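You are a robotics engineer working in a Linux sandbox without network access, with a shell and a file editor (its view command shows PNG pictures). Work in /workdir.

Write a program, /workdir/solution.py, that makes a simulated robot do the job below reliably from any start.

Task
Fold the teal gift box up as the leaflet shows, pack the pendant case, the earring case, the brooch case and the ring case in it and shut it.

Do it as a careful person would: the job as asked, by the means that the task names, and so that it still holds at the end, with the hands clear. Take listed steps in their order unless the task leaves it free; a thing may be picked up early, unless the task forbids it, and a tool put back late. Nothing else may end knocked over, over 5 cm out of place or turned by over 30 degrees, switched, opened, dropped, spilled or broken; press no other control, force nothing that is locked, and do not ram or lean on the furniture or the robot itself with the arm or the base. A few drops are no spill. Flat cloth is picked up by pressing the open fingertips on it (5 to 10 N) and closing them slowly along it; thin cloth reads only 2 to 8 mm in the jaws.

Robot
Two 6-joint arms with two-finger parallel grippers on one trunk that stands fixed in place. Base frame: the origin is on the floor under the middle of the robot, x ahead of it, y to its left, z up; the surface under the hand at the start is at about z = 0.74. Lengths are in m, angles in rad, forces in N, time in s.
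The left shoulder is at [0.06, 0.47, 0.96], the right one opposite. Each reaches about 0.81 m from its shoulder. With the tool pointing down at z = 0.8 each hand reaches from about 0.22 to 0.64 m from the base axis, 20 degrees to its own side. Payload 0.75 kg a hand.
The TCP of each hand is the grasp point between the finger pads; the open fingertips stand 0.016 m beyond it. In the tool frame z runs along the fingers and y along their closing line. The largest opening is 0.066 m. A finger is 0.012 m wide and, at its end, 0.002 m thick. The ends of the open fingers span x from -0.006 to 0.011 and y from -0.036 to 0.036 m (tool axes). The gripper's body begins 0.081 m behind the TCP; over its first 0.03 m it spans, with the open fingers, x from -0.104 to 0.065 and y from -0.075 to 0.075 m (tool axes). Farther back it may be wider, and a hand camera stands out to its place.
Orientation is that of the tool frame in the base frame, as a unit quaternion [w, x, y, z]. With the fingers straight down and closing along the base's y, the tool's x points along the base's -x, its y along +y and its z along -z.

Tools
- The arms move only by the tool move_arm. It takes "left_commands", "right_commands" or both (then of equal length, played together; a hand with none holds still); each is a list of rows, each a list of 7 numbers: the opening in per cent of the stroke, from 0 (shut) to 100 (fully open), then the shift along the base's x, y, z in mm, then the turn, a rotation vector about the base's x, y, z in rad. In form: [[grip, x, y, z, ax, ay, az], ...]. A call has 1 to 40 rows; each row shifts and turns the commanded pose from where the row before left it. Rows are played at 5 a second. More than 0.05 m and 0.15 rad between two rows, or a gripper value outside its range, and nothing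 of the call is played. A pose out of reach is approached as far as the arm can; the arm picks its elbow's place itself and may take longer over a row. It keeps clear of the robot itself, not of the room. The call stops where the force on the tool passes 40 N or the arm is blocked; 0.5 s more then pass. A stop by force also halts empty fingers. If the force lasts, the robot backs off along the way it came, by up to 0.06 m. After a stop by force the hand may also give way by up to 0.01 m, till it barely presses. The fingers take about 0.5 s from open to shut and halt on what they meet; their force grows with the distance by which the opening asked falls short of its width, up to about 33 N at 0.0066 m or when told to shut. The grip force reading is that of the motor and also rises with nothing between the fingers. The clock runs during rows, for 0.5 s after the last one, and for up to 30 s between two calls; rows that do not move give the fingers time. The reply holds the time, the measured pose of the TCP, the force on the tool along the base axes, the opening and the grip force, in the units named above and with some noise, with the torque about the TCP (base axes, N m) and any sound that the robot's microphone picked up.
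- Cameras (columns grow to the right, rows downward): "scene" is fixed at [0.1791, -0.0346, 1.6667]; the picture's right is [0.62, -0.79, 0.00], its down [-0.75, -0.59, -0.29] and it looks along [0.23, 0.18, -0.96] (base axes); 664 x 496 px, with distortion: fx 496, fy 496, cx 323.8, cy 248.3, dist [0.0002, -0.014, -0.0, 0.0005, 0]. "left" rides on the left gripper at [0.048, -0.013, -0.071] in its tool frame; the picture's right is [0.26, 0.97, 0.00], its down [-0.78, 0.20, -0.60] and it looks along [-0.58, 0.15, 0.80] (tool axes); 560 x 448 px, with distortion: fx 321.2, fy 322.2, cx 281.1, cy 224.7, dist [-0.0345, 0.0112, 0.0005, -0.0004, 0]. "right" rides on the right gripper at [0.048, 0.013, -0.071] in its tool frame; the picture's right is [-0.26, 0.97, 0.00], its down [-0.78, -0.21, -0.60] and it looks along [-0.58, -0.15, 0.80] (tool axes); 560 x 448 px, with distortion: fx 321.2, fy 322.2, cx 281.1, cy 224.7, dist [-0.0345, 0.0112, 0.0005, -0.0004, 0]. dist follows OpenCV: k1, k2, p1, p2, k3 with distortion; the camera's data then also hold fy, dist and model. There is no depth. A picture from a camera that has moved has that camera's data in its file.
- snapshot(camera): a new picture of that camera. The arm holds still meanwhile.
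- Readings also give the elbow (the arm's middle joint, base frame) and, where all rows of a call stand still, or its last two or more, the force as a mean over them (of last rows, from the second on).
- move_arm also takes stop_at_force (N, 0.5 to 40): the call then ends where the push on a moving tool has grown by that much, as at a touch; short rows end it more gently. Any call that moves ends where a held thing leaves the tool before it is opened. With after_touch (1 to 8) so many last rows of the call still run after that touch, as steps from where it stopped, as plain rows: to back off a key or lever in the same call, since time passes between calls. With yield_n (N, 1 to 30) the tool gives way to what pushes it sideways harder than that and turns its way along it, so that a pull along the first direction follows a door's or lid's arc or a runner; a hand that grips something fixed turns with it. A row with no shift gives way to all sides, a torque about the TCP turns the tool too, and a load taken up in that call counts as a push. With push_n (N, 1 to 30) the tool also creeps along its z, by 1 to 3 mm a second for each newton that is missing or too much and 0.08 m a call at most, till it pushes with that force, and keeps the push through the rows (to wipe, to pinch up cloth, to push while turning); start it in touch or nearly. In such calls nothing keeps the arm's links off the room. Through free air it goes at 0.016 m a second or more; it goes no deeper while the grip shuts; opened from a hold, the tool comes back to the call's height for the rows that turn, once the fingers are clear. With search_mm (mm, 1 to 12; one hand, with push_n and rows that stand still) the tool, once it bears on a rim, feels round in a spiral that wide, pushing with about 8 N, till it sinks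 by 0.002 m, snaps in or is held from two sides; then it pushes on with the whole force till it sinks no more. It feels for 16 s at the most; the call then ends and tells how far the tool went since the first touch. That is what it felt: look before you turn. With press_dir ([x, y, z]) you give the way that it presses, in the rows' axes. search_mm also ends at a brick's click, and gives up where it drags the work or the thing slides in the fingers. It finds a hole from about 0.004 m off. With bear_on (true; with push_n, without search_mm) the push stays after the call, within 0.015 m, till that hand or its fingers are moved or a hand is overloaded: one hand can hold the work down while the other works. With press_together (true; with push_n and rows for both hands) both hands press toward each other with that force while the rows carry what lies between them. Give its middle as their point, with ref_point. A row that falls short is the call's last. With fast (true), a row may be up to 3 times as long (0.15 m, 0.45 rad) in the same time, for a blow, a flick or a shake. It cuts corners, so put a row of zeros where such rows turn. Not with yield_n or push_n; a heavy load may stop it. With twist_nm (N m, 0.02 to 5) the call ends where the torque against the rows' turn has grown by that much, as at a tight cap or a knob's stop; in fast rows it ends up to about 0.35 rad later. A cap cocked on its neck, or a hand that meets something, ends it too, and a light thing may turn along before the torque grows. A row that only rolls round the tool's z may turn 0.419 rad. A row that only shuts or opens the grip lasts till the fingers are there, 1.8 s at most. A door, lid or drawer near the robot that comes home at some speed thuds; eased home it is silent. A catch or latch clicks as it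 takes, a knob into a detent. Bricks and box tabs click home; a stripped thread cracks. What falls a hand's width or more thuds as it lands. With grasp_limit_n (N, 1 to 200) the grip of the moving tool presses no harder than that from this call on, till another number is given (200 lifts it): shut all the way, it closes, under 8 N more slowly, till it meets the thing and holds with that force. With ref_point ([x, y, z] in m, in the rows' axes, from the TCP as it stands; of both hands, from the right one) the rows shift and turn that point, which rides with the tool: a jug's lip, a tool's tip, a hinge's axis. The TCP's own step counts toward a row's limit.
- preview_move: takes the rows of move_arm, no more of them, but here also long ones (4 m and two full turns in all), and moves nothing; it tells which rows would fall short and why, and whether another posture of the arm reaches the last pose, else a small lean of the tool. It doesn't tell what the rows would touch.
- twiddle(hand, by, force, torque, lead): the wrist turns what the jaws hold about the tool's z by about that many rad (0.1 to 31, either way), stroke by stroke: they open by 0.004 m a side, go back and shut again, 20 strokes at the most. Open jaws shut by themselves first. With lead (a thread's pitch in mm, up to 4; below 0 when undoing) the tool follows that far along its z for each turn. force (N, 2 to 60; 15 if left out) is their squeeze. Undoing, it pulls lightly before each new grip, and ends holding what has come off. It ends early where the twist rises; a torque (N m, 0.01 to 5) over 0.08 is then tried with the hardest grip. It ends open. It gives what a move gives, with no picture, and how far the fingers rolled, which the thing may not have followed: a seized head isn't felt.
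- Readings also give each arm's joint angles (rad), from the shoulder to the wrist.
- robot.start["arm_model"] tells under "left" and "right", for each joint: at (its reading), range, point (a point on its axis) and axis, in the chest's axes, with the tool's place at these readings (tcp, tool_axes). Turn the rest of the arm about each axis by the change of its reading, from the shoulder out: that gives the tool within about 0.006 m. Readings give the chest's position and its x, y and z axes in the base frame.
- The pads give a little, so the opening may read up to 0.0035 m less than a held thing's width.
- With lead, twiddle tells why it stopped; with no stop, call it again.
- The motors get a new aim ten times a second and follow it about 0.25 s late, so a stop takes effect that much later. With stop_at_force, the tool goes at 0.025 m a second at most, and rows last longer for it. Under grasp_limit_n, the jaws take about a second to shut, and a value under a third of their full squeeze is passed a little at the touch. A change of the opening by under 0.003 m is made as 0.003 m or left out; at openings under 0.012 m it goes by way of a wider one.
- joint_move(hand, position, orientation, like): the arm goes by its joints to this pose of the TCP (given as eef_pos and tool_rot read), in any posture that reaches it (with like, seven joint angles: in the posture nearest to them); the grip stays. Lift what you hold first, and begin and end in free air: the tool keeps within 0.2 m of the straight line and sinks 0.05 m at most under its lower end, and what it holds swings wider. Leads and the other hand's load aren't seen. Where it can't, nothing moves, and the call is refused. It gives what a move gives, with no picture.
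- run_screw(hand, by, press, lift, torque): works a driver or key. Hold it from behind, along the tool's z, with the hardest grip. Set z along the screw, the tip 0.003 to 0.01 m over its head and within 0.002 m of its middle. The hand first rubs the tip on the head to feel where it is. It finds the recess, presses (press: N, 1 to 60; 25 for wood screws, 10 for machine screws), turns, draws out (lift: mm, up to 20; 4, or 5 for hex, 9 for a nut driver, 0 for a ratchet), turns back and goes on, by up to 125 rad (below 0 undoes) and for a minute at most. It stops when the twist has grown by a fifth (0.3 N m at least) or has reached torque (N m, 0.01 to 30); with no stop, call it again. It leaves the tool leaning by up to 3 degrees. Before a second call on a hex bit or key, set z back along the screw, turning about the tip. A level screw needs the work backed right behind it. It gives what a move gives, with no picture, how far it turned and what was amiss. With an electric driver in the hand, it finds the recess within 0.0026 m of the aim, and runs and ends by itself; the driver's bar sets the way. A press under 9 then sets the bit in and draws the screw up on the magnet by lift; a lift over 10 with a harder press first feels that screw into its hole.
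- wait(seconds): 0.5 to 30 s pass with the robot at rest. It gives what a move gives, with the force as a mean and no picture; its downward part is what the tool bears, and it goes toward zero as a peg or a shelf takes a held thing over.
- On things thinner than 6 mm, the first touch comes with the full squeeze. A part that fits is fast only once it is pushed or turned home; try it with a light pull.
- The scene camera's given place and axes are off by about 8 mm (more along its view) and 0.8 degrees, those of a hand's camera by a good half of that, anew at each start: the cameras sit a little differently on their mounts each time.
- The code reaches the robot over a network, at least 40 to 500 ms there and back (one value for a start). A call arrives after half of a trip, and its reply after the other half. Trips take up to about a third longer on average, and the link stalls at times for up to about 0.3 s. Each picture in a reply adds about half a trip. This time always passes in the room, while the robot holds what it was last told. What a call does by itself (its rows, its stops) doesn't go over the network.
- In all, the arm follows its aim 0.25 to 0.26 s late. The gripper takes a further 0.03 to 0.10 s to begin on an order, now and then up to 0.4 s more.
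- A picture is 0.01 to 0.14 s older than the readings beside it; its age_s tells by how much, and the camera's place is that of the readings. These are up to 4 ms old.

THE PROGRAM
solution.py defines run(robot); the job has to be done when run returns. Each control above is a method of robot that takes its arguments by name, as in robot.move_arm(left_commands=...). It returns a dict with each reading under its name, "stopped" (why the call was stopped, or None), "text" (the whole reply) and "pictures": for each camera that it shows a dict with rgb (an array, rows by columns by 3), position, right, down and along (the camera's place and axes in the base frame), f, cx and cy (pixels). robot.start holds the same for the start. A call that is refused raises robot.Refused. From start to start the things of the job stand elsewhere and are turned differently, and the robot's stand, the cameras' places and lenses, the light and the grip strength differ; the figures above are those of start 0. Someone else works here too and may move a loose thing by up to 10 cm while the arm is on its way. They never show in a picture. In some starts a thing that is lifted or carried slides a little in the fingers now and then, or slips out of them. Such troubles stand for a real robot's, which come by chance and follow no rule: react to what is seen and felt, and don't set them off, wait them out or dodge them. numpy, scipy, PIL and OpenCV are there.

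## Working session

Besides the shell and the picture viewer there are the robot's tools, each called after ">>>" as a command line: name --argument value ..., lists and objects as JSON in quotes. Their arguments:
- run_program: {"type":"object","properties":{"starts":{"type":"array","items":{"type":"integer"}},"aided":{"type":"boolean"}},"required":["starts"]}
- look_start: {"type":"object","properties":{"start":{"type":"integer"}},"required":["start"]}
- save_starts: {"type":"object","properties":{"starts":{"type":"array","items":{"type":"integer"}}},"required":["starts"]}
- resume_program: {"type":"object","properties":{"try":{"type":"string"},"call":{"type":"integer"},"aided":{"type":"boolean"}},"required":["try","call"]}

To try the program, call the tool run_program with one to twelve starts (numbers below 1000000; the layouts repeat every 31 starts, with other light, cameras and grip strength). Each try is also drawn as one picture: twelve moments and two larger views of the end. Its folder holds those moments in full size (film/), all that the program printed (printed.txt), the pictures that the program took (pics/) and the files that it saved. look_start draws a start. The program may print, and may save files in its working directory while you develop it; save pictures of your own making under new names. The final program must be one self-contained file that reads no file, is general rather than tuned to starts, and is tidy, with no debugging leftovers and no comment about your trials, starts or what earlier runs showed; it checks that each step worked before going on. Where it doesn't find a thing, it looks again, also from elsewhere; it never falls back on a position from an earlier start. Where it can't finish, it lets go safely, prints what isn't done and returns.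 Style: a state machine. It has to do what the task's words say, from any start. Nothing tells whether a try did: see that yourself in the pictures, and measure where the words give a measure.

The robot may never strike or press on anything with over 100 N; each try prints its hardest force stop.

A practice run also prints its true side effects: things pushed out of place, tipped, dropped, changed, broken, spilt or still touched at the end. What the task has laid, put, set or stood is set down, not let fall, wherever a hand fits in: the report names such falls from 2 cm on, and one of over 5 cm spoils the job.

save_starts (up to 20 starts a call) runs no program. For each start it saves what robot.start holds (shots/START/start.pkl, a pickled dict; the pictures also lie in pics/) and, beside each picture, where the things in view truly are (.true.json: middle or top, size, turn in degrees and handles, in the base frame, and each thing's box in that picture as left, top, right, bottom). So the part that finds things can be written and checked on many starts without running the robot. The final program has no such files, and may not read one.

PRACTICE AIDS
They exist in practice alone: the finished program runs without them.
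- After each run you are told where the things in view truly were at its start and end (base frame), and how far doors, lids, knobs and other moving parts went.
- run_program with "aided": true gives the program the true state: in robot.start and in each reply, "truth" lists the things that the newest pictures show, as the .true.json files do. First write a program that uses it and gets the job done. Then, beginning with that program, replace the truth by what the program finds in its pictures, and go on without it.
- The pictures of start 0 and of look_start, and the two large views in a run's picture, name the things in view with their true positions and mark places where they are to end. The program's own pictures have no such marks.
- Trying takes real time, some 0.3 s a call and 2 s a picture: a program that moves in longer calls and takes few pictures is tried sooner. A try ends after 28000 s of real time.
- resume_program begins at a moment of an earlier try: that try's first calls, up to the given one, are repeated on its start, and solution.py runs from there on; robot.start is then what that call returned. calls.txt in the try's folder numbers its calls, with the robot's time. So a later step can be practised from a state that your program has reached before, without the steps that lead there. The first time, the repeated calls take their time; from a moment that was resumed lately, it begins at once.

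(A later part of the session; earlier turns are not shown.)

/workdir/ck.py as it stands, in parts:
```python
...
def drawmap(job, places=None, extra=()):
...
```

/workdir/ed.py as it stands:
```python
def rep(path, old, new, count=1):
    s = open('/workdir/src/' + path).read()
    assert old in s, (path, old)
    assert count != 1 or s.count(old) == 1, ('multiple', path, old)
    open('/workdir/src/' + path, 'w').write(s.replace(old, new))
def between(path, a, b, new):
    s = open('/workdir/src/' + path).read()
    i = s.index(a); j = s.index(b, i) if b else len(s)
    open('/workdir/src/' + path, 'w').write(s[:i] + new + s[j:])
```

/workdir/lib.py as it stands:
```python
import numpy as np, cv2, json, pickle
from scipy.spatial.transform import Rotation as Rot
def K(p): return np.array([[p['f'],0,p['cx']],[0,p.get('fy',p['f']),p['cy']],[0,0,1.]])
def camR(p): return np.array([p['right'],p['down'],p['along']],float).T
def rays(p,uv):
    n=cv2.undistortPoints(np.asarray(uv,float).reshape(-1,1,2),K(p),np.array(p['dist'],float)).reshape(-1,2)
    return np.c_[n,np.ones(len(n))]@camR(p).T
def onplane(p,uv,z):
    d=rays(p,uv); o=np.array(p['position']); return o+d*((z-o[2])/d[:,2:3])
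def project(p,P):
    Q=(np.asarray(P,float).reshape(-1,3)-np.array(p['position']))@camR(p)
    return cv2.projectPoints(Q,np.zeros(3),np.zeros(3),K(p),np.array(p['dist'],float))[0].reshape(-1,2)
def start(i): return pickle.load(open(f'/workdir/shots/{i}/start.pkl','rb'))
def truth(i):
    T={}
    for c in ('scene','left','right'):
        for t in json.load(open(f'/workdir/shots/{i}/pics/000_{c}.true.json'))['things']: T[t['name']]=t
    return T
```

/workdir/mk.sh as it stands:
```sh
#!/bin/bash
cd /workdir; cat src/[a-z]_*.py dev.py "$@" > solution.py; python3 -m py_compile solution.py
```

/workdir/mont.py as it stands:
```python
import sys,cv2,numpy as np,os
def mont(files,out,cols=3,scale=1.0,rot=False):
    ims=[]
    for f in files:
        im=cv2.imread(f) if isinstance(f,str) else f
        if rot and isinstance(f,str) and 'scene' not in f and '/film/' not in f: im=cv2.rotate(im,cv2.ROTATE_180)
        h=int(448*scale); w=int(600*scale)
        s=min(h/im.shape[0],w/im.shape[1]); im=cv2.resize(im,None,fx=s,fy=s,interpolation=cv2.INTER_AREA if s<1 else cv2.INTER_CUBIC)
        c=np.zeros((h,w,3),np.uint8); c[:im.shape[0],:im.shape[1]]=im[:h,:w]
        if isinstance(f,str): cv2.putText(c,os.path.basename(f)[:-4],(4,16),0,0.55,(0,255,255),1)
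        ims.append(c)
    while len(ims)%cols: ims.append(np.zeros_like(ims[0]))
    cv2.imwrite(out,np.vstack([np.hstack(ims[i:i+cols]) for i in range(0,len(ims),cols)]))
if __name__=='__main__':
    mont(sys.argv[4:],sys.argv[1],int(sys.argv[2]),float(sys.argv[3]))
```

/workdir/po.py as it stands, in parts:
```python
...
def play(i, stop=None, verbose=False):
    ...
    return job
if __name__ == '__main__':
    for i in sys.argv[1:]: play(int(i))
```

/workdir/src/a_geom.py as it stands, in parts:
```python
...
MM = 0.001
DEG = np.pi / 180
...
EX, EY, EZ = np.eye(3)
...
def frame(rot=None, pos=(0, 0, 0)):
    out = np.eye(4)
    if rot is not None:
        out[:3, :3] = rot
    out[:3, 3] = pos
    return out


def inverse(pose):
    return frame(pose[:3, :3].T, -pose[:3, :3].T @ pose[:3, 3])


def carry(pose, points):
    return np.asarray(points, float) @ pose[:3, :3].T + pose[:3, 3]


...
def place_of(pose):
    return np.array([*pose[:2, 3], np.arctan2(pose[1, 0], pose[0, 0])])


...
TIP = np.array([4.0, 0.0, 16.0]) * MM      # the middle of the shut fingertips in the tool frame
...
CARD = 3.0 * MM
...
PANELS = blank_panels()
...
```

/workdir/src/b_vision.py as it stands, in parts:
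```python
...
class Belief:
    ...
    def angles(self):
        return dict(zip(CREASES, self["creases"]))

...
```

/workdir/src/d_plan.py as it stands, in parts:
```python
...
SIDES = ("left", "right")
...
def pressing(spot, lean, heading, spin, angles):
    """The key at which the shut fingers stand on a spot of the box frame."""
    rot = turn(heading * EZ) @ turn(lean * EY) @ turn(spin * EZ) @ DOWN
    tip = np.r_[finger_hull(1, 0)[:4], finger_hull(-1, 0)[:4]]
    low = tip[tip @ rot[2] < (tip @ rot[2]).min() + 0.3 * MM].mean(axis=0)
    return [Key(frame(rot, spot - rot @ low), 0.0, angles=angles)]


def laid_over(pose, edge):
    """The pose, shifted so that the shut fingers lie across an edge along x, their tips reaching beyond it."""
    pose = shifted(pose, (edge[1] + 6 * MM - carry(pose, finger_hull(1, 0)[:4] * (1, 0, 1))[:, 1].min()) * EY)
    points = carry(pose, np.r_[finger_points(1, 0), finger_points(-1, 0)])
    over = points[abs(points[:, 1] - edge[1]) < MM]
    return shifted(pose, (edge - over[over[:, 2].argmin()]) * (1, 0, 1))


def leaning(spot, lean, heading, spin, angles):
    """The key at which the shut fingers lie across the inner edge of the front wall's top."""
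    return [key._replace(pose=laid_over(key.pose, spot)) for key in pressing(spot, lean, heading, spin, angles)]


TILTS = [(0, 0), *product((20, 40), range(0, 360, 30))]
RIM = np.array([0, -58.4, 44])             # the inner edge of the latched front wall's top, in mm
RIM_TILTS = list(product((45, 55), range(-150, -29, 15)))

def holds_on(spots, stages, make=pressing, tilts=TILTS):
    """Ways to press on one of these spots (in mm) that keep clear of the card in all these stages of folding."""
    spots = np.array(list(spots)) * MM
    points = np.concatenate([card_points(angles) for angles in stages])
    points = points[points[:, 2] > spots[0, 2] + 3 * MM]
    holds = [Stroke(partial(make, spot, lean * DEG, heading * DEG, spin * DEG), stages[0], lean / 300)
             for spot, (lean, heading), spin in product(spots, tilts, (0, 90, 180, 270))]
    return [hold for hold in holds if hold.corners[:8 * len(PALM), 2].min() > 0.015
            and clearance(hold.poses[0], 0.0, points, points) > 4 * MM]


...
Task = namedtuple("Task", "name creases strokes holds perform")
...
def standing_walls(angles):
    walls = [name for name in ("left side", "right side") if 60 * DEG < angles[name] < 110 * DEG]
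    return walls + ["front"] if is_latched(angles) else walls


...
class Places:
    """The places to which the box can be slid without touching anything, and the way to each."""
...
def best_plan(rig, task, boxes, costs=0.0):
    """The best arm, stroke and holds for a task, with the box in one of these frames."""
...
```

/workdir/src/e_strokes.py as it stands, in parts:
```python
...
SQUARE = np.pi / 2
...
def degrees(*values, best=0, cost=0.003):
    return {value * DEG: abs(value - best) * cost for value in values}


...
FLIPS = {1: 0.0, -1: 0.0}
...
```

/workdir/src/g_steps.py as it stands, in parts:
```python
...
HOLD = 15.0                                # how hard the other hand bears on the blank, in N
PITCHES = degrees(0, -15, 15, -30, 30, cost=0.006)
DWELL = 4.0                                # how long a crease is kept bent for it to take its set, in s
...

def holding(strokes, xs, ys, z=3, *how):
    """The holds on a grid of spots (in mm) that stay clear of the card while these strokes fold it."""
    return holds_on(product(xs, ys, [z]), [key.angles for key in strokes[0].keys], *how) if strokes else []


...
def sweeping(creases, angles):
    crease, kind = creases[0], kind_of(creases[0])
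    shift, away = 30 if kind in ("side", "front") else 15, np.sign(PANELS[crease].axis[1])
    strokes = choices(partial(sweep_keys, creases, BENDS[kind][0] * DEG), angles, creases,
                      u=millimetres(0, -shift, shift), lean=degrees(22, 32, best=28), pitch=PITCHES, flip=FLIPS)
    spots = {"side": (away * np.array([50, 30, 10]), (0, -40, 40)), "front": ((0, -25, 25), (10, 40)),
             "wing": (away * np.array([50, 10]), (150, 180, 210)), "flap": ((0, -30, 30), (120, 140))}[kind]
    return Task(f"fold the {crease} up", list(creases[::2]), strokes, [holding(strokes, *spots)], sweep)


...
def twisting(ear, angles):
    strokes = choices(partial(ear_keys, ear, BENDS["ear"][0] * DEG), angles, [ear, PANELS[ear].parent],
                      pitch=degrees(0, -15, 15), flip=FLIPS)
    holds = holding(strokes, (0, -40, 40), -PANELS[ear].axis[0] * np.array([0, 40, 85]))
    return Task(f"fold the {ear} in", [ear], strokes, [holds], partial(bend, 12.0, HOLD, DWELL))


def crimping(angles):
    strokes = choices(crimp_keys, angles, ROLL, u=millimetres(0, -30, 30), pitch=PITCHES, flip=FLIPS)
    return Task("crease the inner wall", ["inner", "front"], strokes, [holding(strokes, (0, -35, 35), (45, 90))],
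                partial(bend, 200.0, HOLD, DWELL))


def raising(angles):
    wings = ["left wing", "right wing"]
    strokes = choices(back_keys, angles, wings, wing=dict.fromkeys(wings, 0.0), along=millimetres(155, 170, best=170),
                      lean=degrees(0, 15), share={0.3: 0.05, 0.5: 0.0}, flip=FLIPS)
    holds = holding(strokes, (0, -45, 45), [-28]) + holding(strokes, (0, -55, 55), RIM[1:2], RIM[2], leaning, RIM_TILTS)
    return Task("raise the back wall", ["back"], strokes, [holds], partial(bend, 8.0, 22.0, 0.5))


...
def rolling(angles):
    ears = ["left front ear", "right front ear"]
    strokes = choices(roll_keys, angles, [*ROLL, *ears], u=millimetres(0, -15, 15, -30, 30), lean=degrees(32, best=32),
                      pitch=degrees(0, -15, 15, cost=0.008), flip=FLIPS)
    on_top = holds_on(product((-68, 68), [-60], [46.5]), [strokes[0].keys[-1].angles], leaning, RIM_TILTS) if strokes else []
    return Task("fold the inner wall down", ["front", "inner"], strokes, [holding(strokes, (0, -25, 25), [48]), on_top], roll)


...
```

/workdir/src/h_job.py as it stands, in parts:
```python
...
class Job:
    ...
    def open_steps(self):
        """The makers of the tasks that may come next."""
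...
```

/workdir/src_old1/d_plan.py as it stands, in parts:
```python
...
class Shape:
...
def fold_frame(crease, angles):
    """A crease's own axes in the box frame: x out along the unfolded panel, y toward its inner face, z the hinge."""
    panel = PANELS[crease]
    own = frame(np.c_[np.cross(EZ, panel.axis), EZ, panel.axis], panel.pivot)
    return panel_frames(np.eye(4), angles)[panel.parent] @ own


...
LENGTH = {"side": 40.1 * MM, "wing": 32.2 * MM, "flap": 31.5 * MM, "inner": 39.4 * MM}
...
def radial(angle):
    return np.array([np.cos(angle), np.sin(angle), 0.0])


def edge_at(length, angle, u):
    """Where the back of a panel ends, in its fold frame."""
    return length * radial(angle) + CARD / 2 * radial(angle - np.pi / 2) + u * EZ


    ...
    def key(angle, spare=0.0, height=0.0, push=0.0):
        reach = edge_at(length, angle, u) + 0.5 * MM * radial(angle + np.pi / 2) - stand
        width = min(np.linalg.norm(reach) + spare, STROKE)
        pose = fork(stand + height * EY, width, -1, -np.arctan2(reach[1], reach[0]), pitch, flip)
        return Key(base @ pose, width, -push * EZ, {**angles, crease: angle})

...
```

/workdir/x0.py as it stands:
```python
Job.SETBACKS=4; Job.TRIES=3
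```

```bash
cd /workdir; cat ed.py; cat > e1.py <<'E'
from ed import *
rep('d_plan.py', "TILTS = [(0, 0), *product((20, 40), range(0, 360, 30))]", "TILTS = [(0, 0), *product((22, 43), range(0, 360, 30))]")
rep('g_steps.py', '''{"side": (away * np.array([50, 30, 10]), (0, -40, 40)), "front": ((0, -25, 25), (10, 40)),''', '''{"side": (away * np.array([58, 25]), (0, -42, 42, -85, 85)), "front": ((0, -40, 40), (0, 40)),''')
rep('g_steps.py', '''holds = holding(strokes, (0, -40, 40), -PANELS[ear].axis[0] * np.array([0, 40, 85]))''', '''holds = holding(strokes, (0, -62, 62), (-135, -88, 0, 88, 130))''')
rep('g_steps.py', '''pitch=degrees(0, -15, 15, cost=0.008), flip=FLIPS)
    on_top''', '''pitch=PITCHES, flip=FLIPS)
    on_top''')
rep('g_steps.py', '''[holding(strokes, (0, -25, 25), [48]), on_top]''', '''[holding(strokes, (0, -25, 25, -50, 50), (48, 25)), on_top]''')
E
python3 e1.py; ./mk.sh x0.py; time V=1 ./PO
```

```text
def rep(path, old, new, count=1):
    s = open('/workdir/src/' + path).read()
    assert old in s, (path, old)
    assert count != 1 or s.count(old) == 1, ('multiple', path, old)
    open('/workdir/src/' + path, 'w').write(s.replace(old, new))
def between(path, a, b, new):
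    s = open('/workdir/src/' + path).read()
    i = s.index(a); j = s.index(b, i) if b else len(s)
    open('/workdir/src/' + path, 'w').write(s[:i] + new + s[j:])
0 h3 min 21 14s Ls<24 >(36,20,-91) Rs|22 >(38,19,-71) LB<35 RB<23 >(44,25,-71) LF<21 FAIL fold the right front ear in
1 h10 min 14 57s Ls<31 Rs|34 RF|32 LB<40 >(39,10,-70) LF<34 >(33,12,-20) RB<40 fr|32 >(33,18,-180) crimp<33 >(39,13,-120) roll<16 >(32,21,-70) >(30,15,-110) Lw<27 Rw|31 >(32,19,-160) flap|35 >(36,13,-80) bk<34 >(30,7,-60) >(39,6,-0) shutlid<40
2 h11 min 5 52s Ls<15 >(37,9,-89) Rs|39 LF<9 RF|37 LB<36 RB|20 >(40,10,-99) >(43,7,-69) fr|36 >(33,21,-179) crimp<28 >(43,13,-129) roll<14 >(34,22,-69) >(30,15,-109) Lw<28 Rw|32 >(36,24,-179) flap|38 >(37,13,-79) bk<34 >(31,7,-49) >(37,10,1) shutlid<40
3 h4 min 18 13s Ls<23 >(37,21,-72) Rs|18 LB<31 >(36,19,-32) RB<37 >(34,24,8) RF<33 >(42,21,-52) LF<25 fr|19 FAIL crease the inner wall
4 h5 min 9 9s Ls<20 Rs|9 >(33,21,-46) LB<34 RB<37 >(35,22,-6) RF<34 >(56,13,-6) LF<12 >(42,25,14) >(35,22,-6) fr|25 FAIL crease the inner wall
5 h7 min 18 18s >(37,27,-70) Ls<18 >(36,18,-90) Rs|27 >(37,15,-70) RF|22 LB<37 >(37,20,-40) RB<34 >(39,14,-80) LF<28 >(40,15,-90) >(42,15,-70) fr|26 FAIL crease the inner wall
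6 h11 min 10 42s Ls<29 Rs|33 >(36,12,-61) LB<39 >(36,11,-81) RF|36 >(36,18,-31) RB<37 >(37,18,-1) LF<28 fr|31 >(45,8,49) crimp|10 >(40,14,-131) roll<15 >(33,21,-81) >(30,17,-111) Lw<26 Rw|30 >(31,27,-181) flap|36 >(37,14,-81) bk<34 >(33,11,-51) shutlid<16
7 h10 min 19 29s Ls<30 Rs|27 RF|26 LB<37 >(36,18,-35) RB<37 >(42,13,-55) LF<31 fr|33 >(42,19,-145) crimp<20 >(40,12,-125) roll<19 >(33,19,-75) >(30,13,-105) Lw<28 Rw|30 >(30,27,-175) flap|38 >(37,16,-85) bk<33 >(31,7,-55) >(36,12,-35) shutlid<35
8 h8 min 10 37s Ls<27 >(37,17,-95) Rs|29 RF|19 >(38,16,-85) LF<23 LB<35 >(34,11,-15) RB<40 fr|33 >(34,5,5) crimp|13 >(40,7,-35) roll|16 >(38,1,5) Rw<15 flap<24 >(52,11,95) Lw|39 >(35,10,-15) bk<34 shutlid<36
9 h9 min 9 32s Rs<9 >(40,7,26) Ls|37 LF|37 LB<39 RB<38 >(37,4,-54) RF|35 fr|19 >(33,16,-184) crimp<35 >(40,10,-144) roll<14 >(30,22,-84) >(31,19,-144) Lw<26 Rw|31 flap|25 >(37,12,-94) bk<31 >(31,6,-54) >(39,-2,-4) shutlid<39
10 h8 min 10 30s Ls<31 Rs|28 RF|21 LB<31 >(42,12,-76) LF<34 >(36,18,-36) RB<37 fr|26 >(34,17,-186) crimp<35 >(40,8,-46) roll|15 >(34,0,4) Rw<23 flap<25 >(51,11,94) Lw|38 >(37,18,4) bk<32 >(31,11,4) shutlid<32
11 h11 min 13 40s Ls<29 Rs|24 LB<37 RB<22 >(37,10,-83) LF<23 RF|37 >(40,13,-103) >(41,7,-63) fr|37 >(31,-4,-3) crimp|31 >(40,5,-33) roll|18 >(34,-1,7) Rw<26 flap<25 >(50,11,97) Lw|39 >(37,17,7) bk<32 >(31,11,-3) >(31,2,-63) >(40,10,-3) shutlid<39
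12 h10 min 12 42s Ls<19 >(37,12,-130) Rs|35 LF<36 LB<23 RB|32 >(39,9,-110) RF|36 >(39,10,-120) fr<16 crimp<12 >(40,12,-130) roll<19 >(33,19,-80) >(30,15,-110) Lw<28 Rw|32 >(31,18,-160) flap|36 >(37,13,-80) bk<34 >(31,7,-50) >(39,7,0) shutlid<40
13 h9 min 15 33s Ls<30 Rs|28 LF<19 LB<19 >(34,12,-88) RF|36 >(38,7,-118) RB|35 fr<16 >(40,7,-118) crimp<20 roll<15 >(32,15,-68) >(29,13,-108) Lw<30 Rw|33 >(37,22,-178) flap|38 >(38,12,-98) bk<31 >(32,6,-58) >(38,6,-18) shutlid<36
14 h9 min 11 30s Ls<26 Rs|28 RF|23 LB<40 >(33,11,-15) RB<40 >(37,7,15) LF|37 >(34,13,-25) fr|32 >(31,2,-15) crimp|20 >(40,4,-15) roll|20 >(40,-1,25) Rw<30 flap<26 >(51,10,95) Lw|38 >(36,10,-15) bk<34 >(39,7,5) shutlid<40
15 h6 min 20 27s Ls|38 Rs<28 LF|37 LB<38 RB<38 >(33,-1,-18) RF|39 fr|32 crimp|22 >(40,-1,-28) roll|25 flap<20 >(36,-4,2) Rw<20 >(30,-4,-78) Lw<34 >(33,-1,-58) bk<34 >(40,-4,-8) shutlid<39
16 h9 min 6 25s Ls<31 Rs|30 RF|29 LB<37 >(36,19,-38) RB<37 >(42,13,-58) LF<31 fr|30 >(31,24,-178) crimp<27 >(40,15,-118) roll<11 >(33,22,-68) >(30,16,-108) Lw<25 Rw|28 >(33,27,-178) flap|38 >(36,13,-78) bk<34 >(31,9,-48) shutlid<22
17 h9 min 5 33s Ls<25 >(37,15,-91) Rs|33 RF|27 LB<31 >(40,12,-71) LF<33 >(34,12,-21) RB<40 fr|32 >(32,25,-181) crimp<27 >(40,12,-51) roll|5 >(40,6,19) flap<16 >(50,12,99) Lw|38 Rw<31 >(35,16,9) bk<34 >(31,12,-1) shutlid<32
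18 h7 min 17 22s >(43,22,-84) Ls<22 >(38,20,-114) Rs|21 >(40,19,-84) LB<32 >(37,23,-44) RB<32 >(35,23,-4) RF<33 >(46,23,-74) LF<25 >(44,19,-74) fr|17 FAIL crease the inner wall
19 h4 min 9 10s Ls<21 Rs|9 >(35,20,-49) LB<34 RB<36 >(37,23,-9) RF<30 >(41,28,-49) LF<15 >(37,23,-49) fr|18 FAIL crease the inner wall
20 h10 min 17 31s Ls<32 Rs|34 RF|31 LB<31 >(36,18,-34) RB<37 >(40,16,-54) LF<26 fr|24 >(40,9,-114) crimp<17 >(42,10,-124) roll<19 >(33,19,-64) >(30,13,-104) Lw<28 Rw|29 >(37,27,-184) flap|36 >(37,13,-94) bk<31 >(33,9,-104) >(34,13,-34) shutlid<36
21 h10 min 12 32s Ls<33 Rs|34 LF<30 LB<26 RB|26 >(38,9,-97) RF|37 >(39,12,-117) fr<12 >(35,14,-187) crimp<37 >(41,14,-127) roll<16 >(33,20,-77) >(30,12,-117) Lw<28 Rw|31 >(32,15,-157) flap|36 >(38,12,-97) bk<31 >(32,6,-67) >(41,0,-7) shutlid<38
22 h4 min 19 10s >(34,20,3) Rs<26 >(39,18,-57) Ls<25 LB<36 RB<24 >(33,20,3) RF<37 >(40,18,-57) LF<19 fr|19 FAIL crease the inner wall
23 h8 min 9 31s Ls<32 Rs|33 LF<33 LB<23 RB|27 >(37,9,-102) RF|37 >(38,11,-122) fr<18 crimp<15 >(40,11,-122) roll<19 >(32,18,-72) >(32,12,-122) Lw<24 Rw|33 flap|9 >(37,14,-82) bk<33 >(31,8,-52) >(38,0,-2) shutlid<39
24 h10 min 8 26s >(43,10,-9) Ls<28 >(37,7,-79) Rs|38 LF<16 RF|37 LB<37 >(34,12,-19) RB<39 fr|32 >(32,7,1) crimp|8 >(40,9,-49) roll|17 >(37,-0,11) Rw<26 flap<24 >(50,13,101) Lw|38 >(38,19,11) bk<30 >(31,10,-49) >(32,6,-19) shutlid<33
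25 h8 min 14 22s Ls<30 Rs|28 RF|26 LB<33 >(34,19,-50) RB<37 >(41,11,-50) LF<34 fr|36 >(32,23,-180) crimp<28 >(40,10,-50) roll|14 >(40,4,20) Rw<20 flap<19 >(50,13,100) Lw|38 >(38,19,10) bk<30 >(31,11,0) shutlid<31
26 h4 min 18 9s Ls<27 Rs|25 LB<30 >(35,19,-50) RB<36 >(34,21,0) RF<36 >(41,15,-50) LF<34 fr|31 >(32,27,-180) crimp<24 FAIL fold the inner wall down
27 h12 min 6 34s Ls<29 Rs|30 RF|30 LB<28 >(31,14,-37) RB<40 >(37,11,3) LF<33 >(34,14,-17) fr|33 >(40,24,-167) crimp<24 >(40,14,-117) roll<12 >(33,20,-67) >(33,20,-57) >(30,15,-107) Lw<26 Rw|29 >(31,27,-177) flap|38 >(37,15,-87) bk<32 >(31,9,-57) >(36,14,-37) shutlid<34
28 h10 min 16 32s Ls<27 >(39,18,-94) Rs|24 LB<26 >(43,14,-54) LF<34 >(36,11,-4) RB<40 >(37,3,-44) RF|37 fr|26 >(31,-3,-4) crimp|30 >(40,5,-34) roll|18 >(39,-1,6) Rw<16 flap<26 >(51,11,96) Lw|39 >(37,18,6) bk<31 >(31,11,-44) FAIL pack the earring case
29 h12 min 12 41s Ls<26 Rs|20 LF<20 LB<37 >(36,19,-36) RB<37 >(37,10,-86) RF|36 >(40,10,-96) >(42,9,-66) fr|37 >(36,19,-176) crimp<30 >(40,13,-116) roll<12 >(33,19,-66) >(30,13,-106) Lw<29 Rw|31 >(34,21,-176) flap|38 >(39,12,-106) bk<29 >(33,6,-66) >(42,10,-6) shutlid<39
30 h4 min 12 9s Ls<24 Rs|20 >(36,18,-66) LB<36 RB<28 >(33,20,4) RF<36 >(36,20,4) LF<12 fr|27 >(32,29,-176) crimp<23 FAIL fold the inner wall down
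real	7m32.187s
user	14m11.173s
sys	0m15.198s
```

```bash
cd /workdir; ls shots/0 shots/0/pics; python3 mont.py m.jpg 3 0.8 shots/0/pics/*scene.png shots/3/pics/*scene.png shots/4/pics/*scene.png shots/18/pics/*scene.png shots/19/pics/*scene.png shots/22/pics/*scene.png; cat ck.py
```

```text
shots/0:
pics
start.pkl

shots/0/pics:
000_left.json
000_left.png
000_left.true.json
000_right.json
000_right.png
000_right.true.json
000_scene.json
000_scene.png
000_scene.true.json
import sys, pickle, numpy as np, cv2, time
G={}; exec(compile(open('/workdir/solution.py').read(),'solution.py','exec'), G); globals().update(G)
import lib
class R0:
    def __init__(s): s.start = lib.start(0); s.n = 0; s.truth = {}; s.Refused = RuntimeError
def load(path):
    job = Job(R0()); G['restore'](job, '/workdir/runs/' + path if not path.startswith('/') else path); G['JOB'][:] = [job]; return job
def drawmap(job, places=None, extra=()):
    rig = job.rig; room = rig.room; k = 3
    im = np.full(room.SHAPE + (3,), 255, np.uint8); im[~room.bare.reshape(room.SHAPE)] = 200
    im[room.distances < 0] = (120, 120, 120); im[room.heights > 0.1] //= 2
    im = cv2.resize(im, None, fx=k, fy=k, interpolation=cv2.INTER_NEAREST)
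    def px(p): q = (np.asarray(p)[..., :2] - room.CORNER) / room.CELL * k; return np.round(q[..., ::-1]).astype(np.int32)
    def box(B, col):
        fr = panel_frames(B, rig.belief.angles())
        for s in SOLIDS: cv2.polylines(im, [px(carry(fr[s.panel], s.vertices[:len(s.corners)]))], True, col, 1)
    if places is not None:
        for b in places.boxes: cv2.circle(im, tuple(px(b[:3, 3]).tolist()), 2, (0, 160, 255), -1)
    box(rig.belief.box(), (128, 128, 0))
    for B in extra: box(B, (0, 0, 255))
    for n, p in room.cases.items(): cv2.circle(im, tuple(px(p).tolist()), 8, (0, 0, 200), 1)
    cv2.line(im, tuple(px(np.array([BODY_X, -1])).tolist()), tuple(px(np.array([BODY_X, 1])).tolist()), (255, 0, 0), 1)
    return im[::-1, ::-1][90:-60, 90:-270]
```

View /workdir/m.jpg

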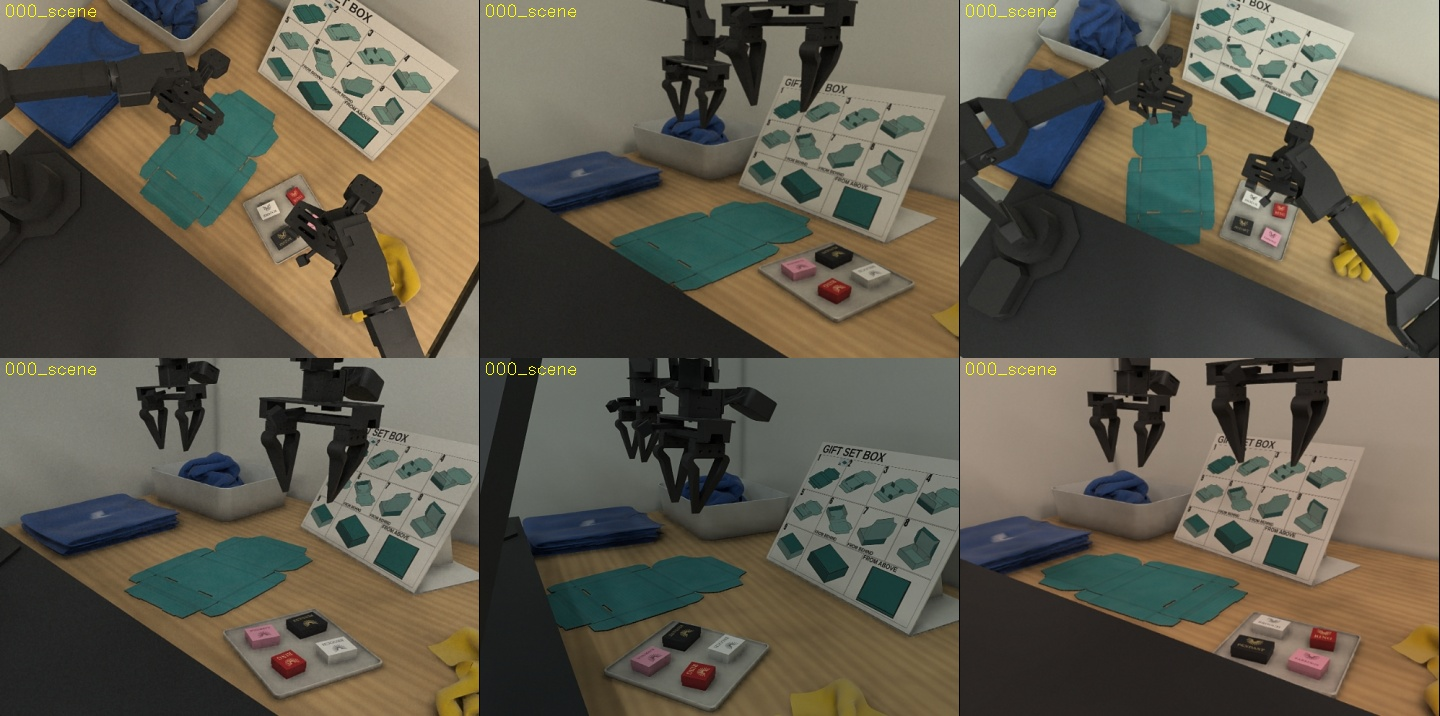

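```bash
cd /workdir; cat > e2.py <<'E'
from ed import *
between('d_plan.py', 'def leaning(', 'TILTS = ', '''def leaning(wall, spot, lean, heading, spin, angles):
    """The key at which the shut fingers, from outside, lie across a wall's top at a spot of its inner edge."""
    about = frame(np.c_[-PANELS[wall].axis, np.cross(PANELS[wall].axis, EZ), EZ])
    spot = carry(inverse(about), spot)
    return [key._replace(pose=about @ laid_over(key.pose, spot)) for key in pressing(spot, lean, heading, spin, angles)]


''')
rep('d_plan.py', '''def holds_on(spots, stages, make=pressing, tilts=TILTS):
    """Ways to press on one of these spots (in mm) that keep clear of the card in all these stages of folding."""
    spots = np.array(list(spots)) * MM
''', '''def holds_on(spots, stages, wall=None):
    """Ways to press on one of these spots (in mm), flat or on a wall, that keep clear of the card in these stages."""
    spots = np.array(list(spots)) * MM
    make, tilts = (partial(leaning, wall), RIM_TILTS) if wall else (pressing, TILTS)
''')
rep('g_steps.py', '''def holding(strokes, xs, ys, z=3, *how):
    """The holds on a grid of spots (in mm) that stay clear of the card while these strokes fold it."""
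    return holds_on(product(xs, ys, [z]), [key.angles for key in strokes[0].keys], *how) if strokes else []
''', '''def holding(strokes, xs, ys, z=3, wall=None):
    """The holds on a grid of spots (in mm) that stay clear of the card while these strokes fold it."""
    return holds_on(product(xs, ys, [z]), [key.angles for key in strokes[0].keys], wall) if strokes else []


def holding_sides(strokes, angles, ys):
    """Such holds on top of the side walls, which an arm reaches from farther off than the floor."""
    holds = []
    for wall in standing_walls(angles)[:2]:
        x, _, z = carry(fold_frame(wall, angles), edge_at(LENGTH["side"], angles[wall], 0)
                        + CARD * radial(angles[wall] + SQUARE)) / MM
        holds += holding(strokes, [x], ys, z, wall)
    for hold in holds:
        hold.cost += 0.1
    return holds
''')
rep('g_steps.py', '''    return Task(f"fold the {crease} up", list(creases[::2]), strokes, [holding(strokes, *spots)], sweep)''',
'''    holds = holding(strokes, *spots) + (holding_sides(strokes, angles, [0]) if kind == "front" else [])
    return Task(f"fold the {crease} up", list(creases[::2]), strokes, [holds], sweep)''')
rep('g_steps.py', '''    return Task("crease the inner wall", ["inner", "front"], strokes, [holding(strokes, (0, -35, 35), (45, 90))],
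                partial(bend, 200.0, HOLD, DWELL))''', '''    holds = holding(strokes, (0, -35, 35), [45]) + holding(strokes, (0, -62, 62), [90]) + holding_sides(strokes, angles, (-25, 25))
    return Task("crease the inner wall", ["inner", "front"], strokes, [holds], partial(bend, 200.0, HOLD, DWELL))''')
rep('g_steps.py', "RIM[1:2], RIM[2], leaning, RIM_TILTS)", 'RIM[1:2], RIM[2], "front")')
rep('g_steps.py', "[strokes[0].keys[-1].angles], leaning, RIM_TILTS)", '[strokes[0].keys[-1].angles], "front")')
rep('g_steps.py', '''    return Task("fold the inner wall down", ["front", "inner"], strokes, [holding(strokes, (0, -25, 25, -50, 50), (48, 25)), on_top], roll)''',
'''    holds = holding(strokes, (0, -25, 25), [48]) + holding_sides(strokes, angles, (0, 30))
    return Task("fold the inner wall down", ["front", "inner"], strokes, [holds, on_top], roll)''')
E
python3 e2.py; ./mk.sh x0.py; export OMP_NUM_THREADS=1 OPENBLAS_NUM_THREADS=1; (V=1 python3 po.py 3 4 5 18 > a.txt 2>&1 &  V=1 python3 po.py 19 22 26 30 > b.txt 2>&1; wait); cat a.txt b.txt
```

```text
3 h5 min 1 20s Ls<23 >(37,21,-72) Rs|18 LB<31 >(36,19,-32) RB<37 >(34,24,8) RF<33 >(42,21,-52) LF<25 fr|19 >(40,19,-72) crimp<1 FAIL fold the inner wall down
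4 h5 min 9 9s Ls<20 Rs|9 >(33,21,-46) LB<34 RB<37 >(35,22,-6) RF<34 >(56,13,-6) LF<12 >(42,25,14) >(35,22,-6) fr|25 FAIL crease the inner wall
5 h7 min 7 21s >(37,27,-70) Ls<18 >(36,18,-90) Rs|27 >(37,15,-70) RF|22 LB<37 >(37,20,-40) RB<34 >(39,14,-80) LF<28 >(40,15,-90) >(42,15,-70) fr|26 crimp<7 FAIL fold the inner wall down
18 h13 min 13 54s >(43,22,-84) Ls<22 >(38,20,-114) Rs|21 >(40,19,-84) LB<32 >(37,23,-44) RB<32 >(35,23,-4) RF<33 >(46,23,-74) LF<25 >(44,19,-84) fr<21 >(41,19,-114) crimp<18 roll<13 >(35,25,-74) >(34,34,-184) Lw<20 flap|32 >(32,32,-154) Rw|22 >(37,22,-84) bk<28 >(35,19,-34) shutlid<36
19 h11 min 9 52s Ls<21 Rs|9 >(35,20,-49) LB<34 RB<36 >(37,23,-9) RF<30 >(41,28,-49) LF<15 >(37,23,-49) fr|18 >(41,19,-99) crimp<12 >(43,17,-119) roll<16 >(35,23,-69) >(31,34,-179) Lw<22 flap|33 >(32,32,-149) Rw|20 >(37,22,-79) bk<28 >(34,19,-39) shutlid<36
22 h5 min 19 14s >(34,20,3) Rs<26 >(39,18,-57) Ls<25 LB<36 RB<24 >(33,20,3) RF<37 >(40,18,-57) LF<19 fr|19 >(33,30,-167) crimp<21 FAIL fold the inner wall down
26 h4 min 16 9s Ls<27 Rs|25 LB<30 >(35,19,-50) RB<36 >(34,21,0) RF<36 >(41,15,-50) LF<34 fr|31 >(41,16,-90) crimp<16 FAIL fold the inner wall down
30 h4 min 12 8s Ls<24 Rs|20 >(36,18,-66) LB<36 RB<28 >(33,20,4) RF<36 >(36,20,4) LF<12 fr|27 >(33,29,-166) crimp<21 FAIL fold the inner wall down
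```

```bash
cd /workdir; cat > t33.py <<'E'
from po import *
def desc(h): return (h.make.func.__name__[:5], np.round(carry(h.poses[-1], TIP) * 1000).astype(int).tolist(), [round(float(a) / DEG) for a in h.make.args if isinstance(a, (int, float))])
def ana(i, stop):
    job = play(i, stop); rig = job.rig; P = Places(rig); print(i, rig.belief['place'] * (1000, 1000, 1 / DEG), len(P.cells))
    extra = []
    for mk in job.open_steps():
        T = mk(); print(' ', T.name, len(T.strokes), [len(h) for h in T.holds], sorted({tuple(round(float(a), 2) for a in s.make.args if isinstance(a, (int, float))) for s in T.strokes}) if os.environ.get('S') else '')
        for side in SIDES:
            keep = [s.sides for s in T.strokes]
            for s in T.strokes: s.sides = [side]
            for sub in [[]] + [[h] for h in T.holds]:
                p = best_plan(rig, T._replace(holds=sub), P.boxes, 0.0)
                print('   ', side, len(sub) and T.holds.index(sub[0]) + 1, '%.2f' % p.score, *( () if p.task is None else (place_of(P.boxes[p.index]) * (1000, 1000, 1 / DEG), [round(float(a), 3) for a in p.stroke.make.args if isinstance(a, (int, float))], [desc(h) for h in p.holds])))
            for s, k in zip(T.strokes, keep): s.sides = k
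    return drawmap(job, P)
if __name__ == '__main__':
    ims = [ana(int(i), sys.argv[1]) for i in sys.argv[2:]]
    cv2.imwrite('m.jpg', np.hstack(ims))
E
S=1 python3 t33.py 'wall down' 26 3 22
```

```text
26 [410.2 164.9 -89.9] 2487
  fold the inner wall down 50 [311, 126] [(-0.03, 0.56, -0.52, -1.0), (-0.03, 0.56, -0.52, 1.0), (-0.03, 0.56, -0.26, -1.0), (-0.03, 0.56, -0.26, 1.0), (-0.03, 0.56, 0.0, -1.0), (-0.03, 0.56, 0.0, 1.0), (-0.03, 0.56, 0.26, -1.0), (-0.03, 0.56, 0.26, 1.0), (-0.03, 0.56, 0.52, -1.0), (-0.03, 0.56, 0.52, 1.0), (-0.01, 0.56, -0.52, -1.0), (-0.01, 0.56, -0.52, 1.0), (-0.01, 0.56, -0.26, -1.0), (-0.01, 0.56, -0.26, 1.0), (-0.01, 0.56, 0.0, -1.0), (-0.01, 0.56, 0.0, 1.0), (-0.01, 0.56, 0.26, -1.0), (-0.01, 0.56, 0.26, 1.0), (-0.01, 0.56, 0.52, -1.0), (-0.01, 0.56, 0.52, 1.0), (0.0, 0.56, -0.52, -1.0), (0.0, 0.56, -0.52, 1.0), (0.0, 0.56, -0.26, -1.0), (0.0, 0.56, -0.26, 1.0), (0.0, 0.56, 0.0, -1.0), (0.0, 0.56, 0.0, 1.0), (0.0, 0.56, 0.26, -1.0), (0.0, 0.56, 0.26, 1.0), (0.0, 0.56, 0.52, -1.0), (0.0, 0.56, 0.52, 1.0), (0.01, 0.56, -0.52, -1.0), (0.01, 0.56, -0.52, 1.0), (0.01, 0.56, -0.26, -1.0), (0.01, 0.56, -0.26, 1.0), (0.01, 0.56, 0.0, -1.0), (0.01, 0.56, 0.0, 1.0), (0.01, 0.56, 0.26, -1.0), (0.01, 0.56, 0.26, 1.0), (0.01, 0.56, 0.52, -1.0), (0.01, 0.56, 0.52, 1.0), (0.03, 0.56, -0.52, -1.0), (0.03, 0.56, -0.52, 1.0), (0.03, 0.56, -0.26, -1.0), (0.03, 0.56, -0.26, 1.0), (0.03, 0.56, 0.0, -1.0), (0.03, 0.56, 0.0, 1.0), (0.03, 0.56, 0.26, -1.0), (0.03, 0.56, 0.26, 1.0), (0.03, 0.56, 0.52, -1.0), (0.03, 0.56, 0.52, 1.0)]
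    left 0 0.40 [380.2 269.9 160.1] [0.0, 0.559, 0.0, 1.0] []
    left 1 0.14 [ 335.2  284.9 -149.9] [0.0, 0.559, 0.262, 1.0] [('leani', [81, 30, 41], [45, -45, 90])]
    left 2 0.15 [380.2 164.9 -29.9] [0.015, 0.559, 0.0, 1.0] [('leani', [68, -50, 47], [55, -45, 90])]
    right 0 0.26 [305.2  44.9  -9.9] [0.03, 0.559, -0.262, -1.0] []
    right 1 0.26 [305.2  44.9  -9.9] [0.03, 0.559, -0.262, -1.0] [('press', [-1, 47, 4], [43, 60, 90])]
    right 2 -inf
3 [401.4 190.4 -72.3] 2745
  fold the inner wall down 50 [311, 126] [(-0.03, 0.56, -0.52, -1.0), (-0.03, 0.56, -0.52, 1.0), (-0.03, 0.56, -0.26, -1.0), (-0.03, 0.56, -0.26, 1.0), (-0.03, 0.56, 0.0, -1.0), (-0.03, 0.56, 0.0, 1.0), (-0.03, 0.56, 0.26, -1.0), (-0.03, 0.56, 0.26, 1.0), (-0.03, 0.56, 0.52, -1.0), (-0.03, 0.56, 0.52, 1.0), (-0.01, 0.56, -0.52, -1.0), (-0.01, 0.56, -0.52, 1.0), (-0.01, 0.56, -0.26, -1.0), (-0.01, 0.56, -0.26, 1.0), (-0.01, 0.56, 0.0, -1.0), (-0.01, 0.56, 0.0, 1.0), (-0.01, 0.56, 0.26, -1.0), (-0.01, 0.56, 0.26, 1.0), (-0.01, 0.56, 0.52, -1.0), (-0.01, 0.56, 0.52, 1.0), (0.0, 0.56, -0.52, -1.0), (0.0, 0.56, -0.52, 1.0), (0.0, 0.56, -0.26, -1.0), (0.0, 0.56, -0.26, 1.0), (0.0, 0.56, 0.0, -1.0), (0.0, 0.56, 0.0, 1.0), (0.0, 0.56, 0.26, -1.0), (0.0, 0.56, 0.26, 1.0), (0.0, 0.56, 0.52, -1.0), (0.0, 0.56, 0.52, 1.0), (0.01, 0.56, -0.52, -1.0), (0.01, 0.56, -0.52, 1.0), (0.01, 0.56, -0.26, -1.0), (0.01, 0.56, -0.26, 1.0), (0.01, 0.56, 0.0, -1.0), (0.01, 0.56, 0.0, 1.0), (0.01, 0.56, 0.26, -1.0), (0.01, 0.56, 0.26, 1.0), (0.01, 0.56, 0.52, -1.0), (0.01, 0.56, 0.52, 1.0), (0.03, 0.56, -0.52, -1.0), (0.03, 0.56, -0.52, 1.0), (0.03, 0.56, -0.26, -1.0), (0.03, 0.56, -0.26, 1.0), (0.03, 0.56, 0.0, -1.0), (0.03, 0.56, 0.0, 1.0), (0.03, 0.56, 0.26, -1.0), (0.03, 0.56, 0.26, 1.0), (0.03, 0.56, 0.52, -1.0), (0.03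, 0.56, 0.52, 1.0)]
    left 0 0.40 [311.4 280.4  -2.3] [0.0, 0.559, 0.0, 1.0] []
    left 1 0.03 [ 386.4  295.4 -122.3] [0.03, 0.559, 0.524, 1.0] [('leani', [84, 37, 42], [55, -90, 270])]
    left 2 -inf
    right 0 0.13 [311.4 100.4 -12.3] [-0.03, 0.559, 0.0, -1.0] []
    right 1 0.18 [311.4 100.4 -12.3] [-0.03, 0.559, 0.0, -1.0] [('press', [-1, 47, 4], [43, 60, 90])]
    right 2 -inf
22 [ 326.1  303.2 -167.2] 3444
  fold the inner wall down 50 [311, 126] [(-0.03, 0.56, -0.52, -1.0), (-0.03, 0.56, -0.52, 1.0), (-0.03, 0.56, -0.26, -1.0), (-0.03, 0.56, -0.26, 1.0), (-0.03, 0.56, 0.0, -1.0), (-0.03, 0.56, 0.0, 1.0), (-0.03, 0.56, 0.26, -1.0), (-0.03, 0.56, 0.26, 1.0), (-0.03, 0.56, 0.52, -1.0), (-0.03, 0.56, 0.52, 1.0), (-0.01, 0.56, -0.52, -1.0), (-0.01, 0.56, -0.52, 1.0), (-0.01, 0.56, -0.26, -1.0), (-0.01, 0.56, -0.26, 1.0), (-0.01, 0.56, 0.0, -1.0), (-0.01, 0.56, 0.0, 1.0), (-0.01, 0.56, 0.26, -1.0), (-0.01, 0.56, 0.26, 1.0), (-0.01, 0.56, 0.52, -1.0), (-0.01, 0.56, 0.52, 1.0), (0.0, 0.56, -0.52, -1.0), (0.0, 0.56, -0.52, 1.0), (0.0, 0.56, -0.26, -1.0), (0.0, 0.56, -0.26, 1.0), (0.0, 0.56, 0.0, -1.0), (0.0, 0.56, 0.0, 1.0), (0.0, 0.56, 0.26, -1.0), (0.0, 0.56, 0.26, 1.0), (0.0, 0.56, 0.52, -1.0), (0.0, 0.56, 0.52, 1.0), (0.01, 0.56, -0.52, -1.0), (0.01, 0.56, -0.52, 1.0), (0.01, 0.56, -0.26, -1.0), (0.01, 0.56, -0.26, 1.0), (0.01, 0.56, 0.0, -1.0), (0.01, 0.56, 0.0, 1.0), (0.01, 0.56, 0.26, -1.0), (0.01, 0.56, 0.26, 1.0), (0.01, 0.56, 0.52, -1.0), (0.01, 0.56, 0.52, 1.0), (0.03, 0.56, -0.52, -1.0), (0.03, 0.56, -0.52, 1.0), (0.03, 0.56, -0.26, -1.0), (0.03, 0.56, -0.26, 1.0), (0.03, 0.56, 0.0, -1.0), (0.03, 0.56, 0.0, 1.0), (0.03, 0.56, 0.26, -1.0), (0.03, 0.56, 0.26, 1.0), (0.03, 0.56, 0.52, -1.0), (0.03, 0.56, 0.52, 1.0)]
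    left 0 0.40 [ 446.1  348.2 -177.2] [0.0, 0.559, 0.0, 1.0] []
    left 1 0.12 [ 401.1  243.2 -127.2] [0.0, 0.559, 0.524, 1.0] [('leani', [84, 37, 41], [45, -90, 270])]
    left 2 0.14 [461.1 168.2 -27.2] [0.03, 0.559, 0.262, 1.0] [('leani', [72, -53, 47], [55, -75, 90])]
    right 0 -0.08 [326.1 153.2   2.8] [0.015, 0.559, 0.524, -1.0] []
    right 1 0.08 [326.1 153.2   2.8] [0.015, 0.559, 0.524, -1.0] [('press', [-5, 48, 5], [22, 0, 0])]
    right 2 -inf
```

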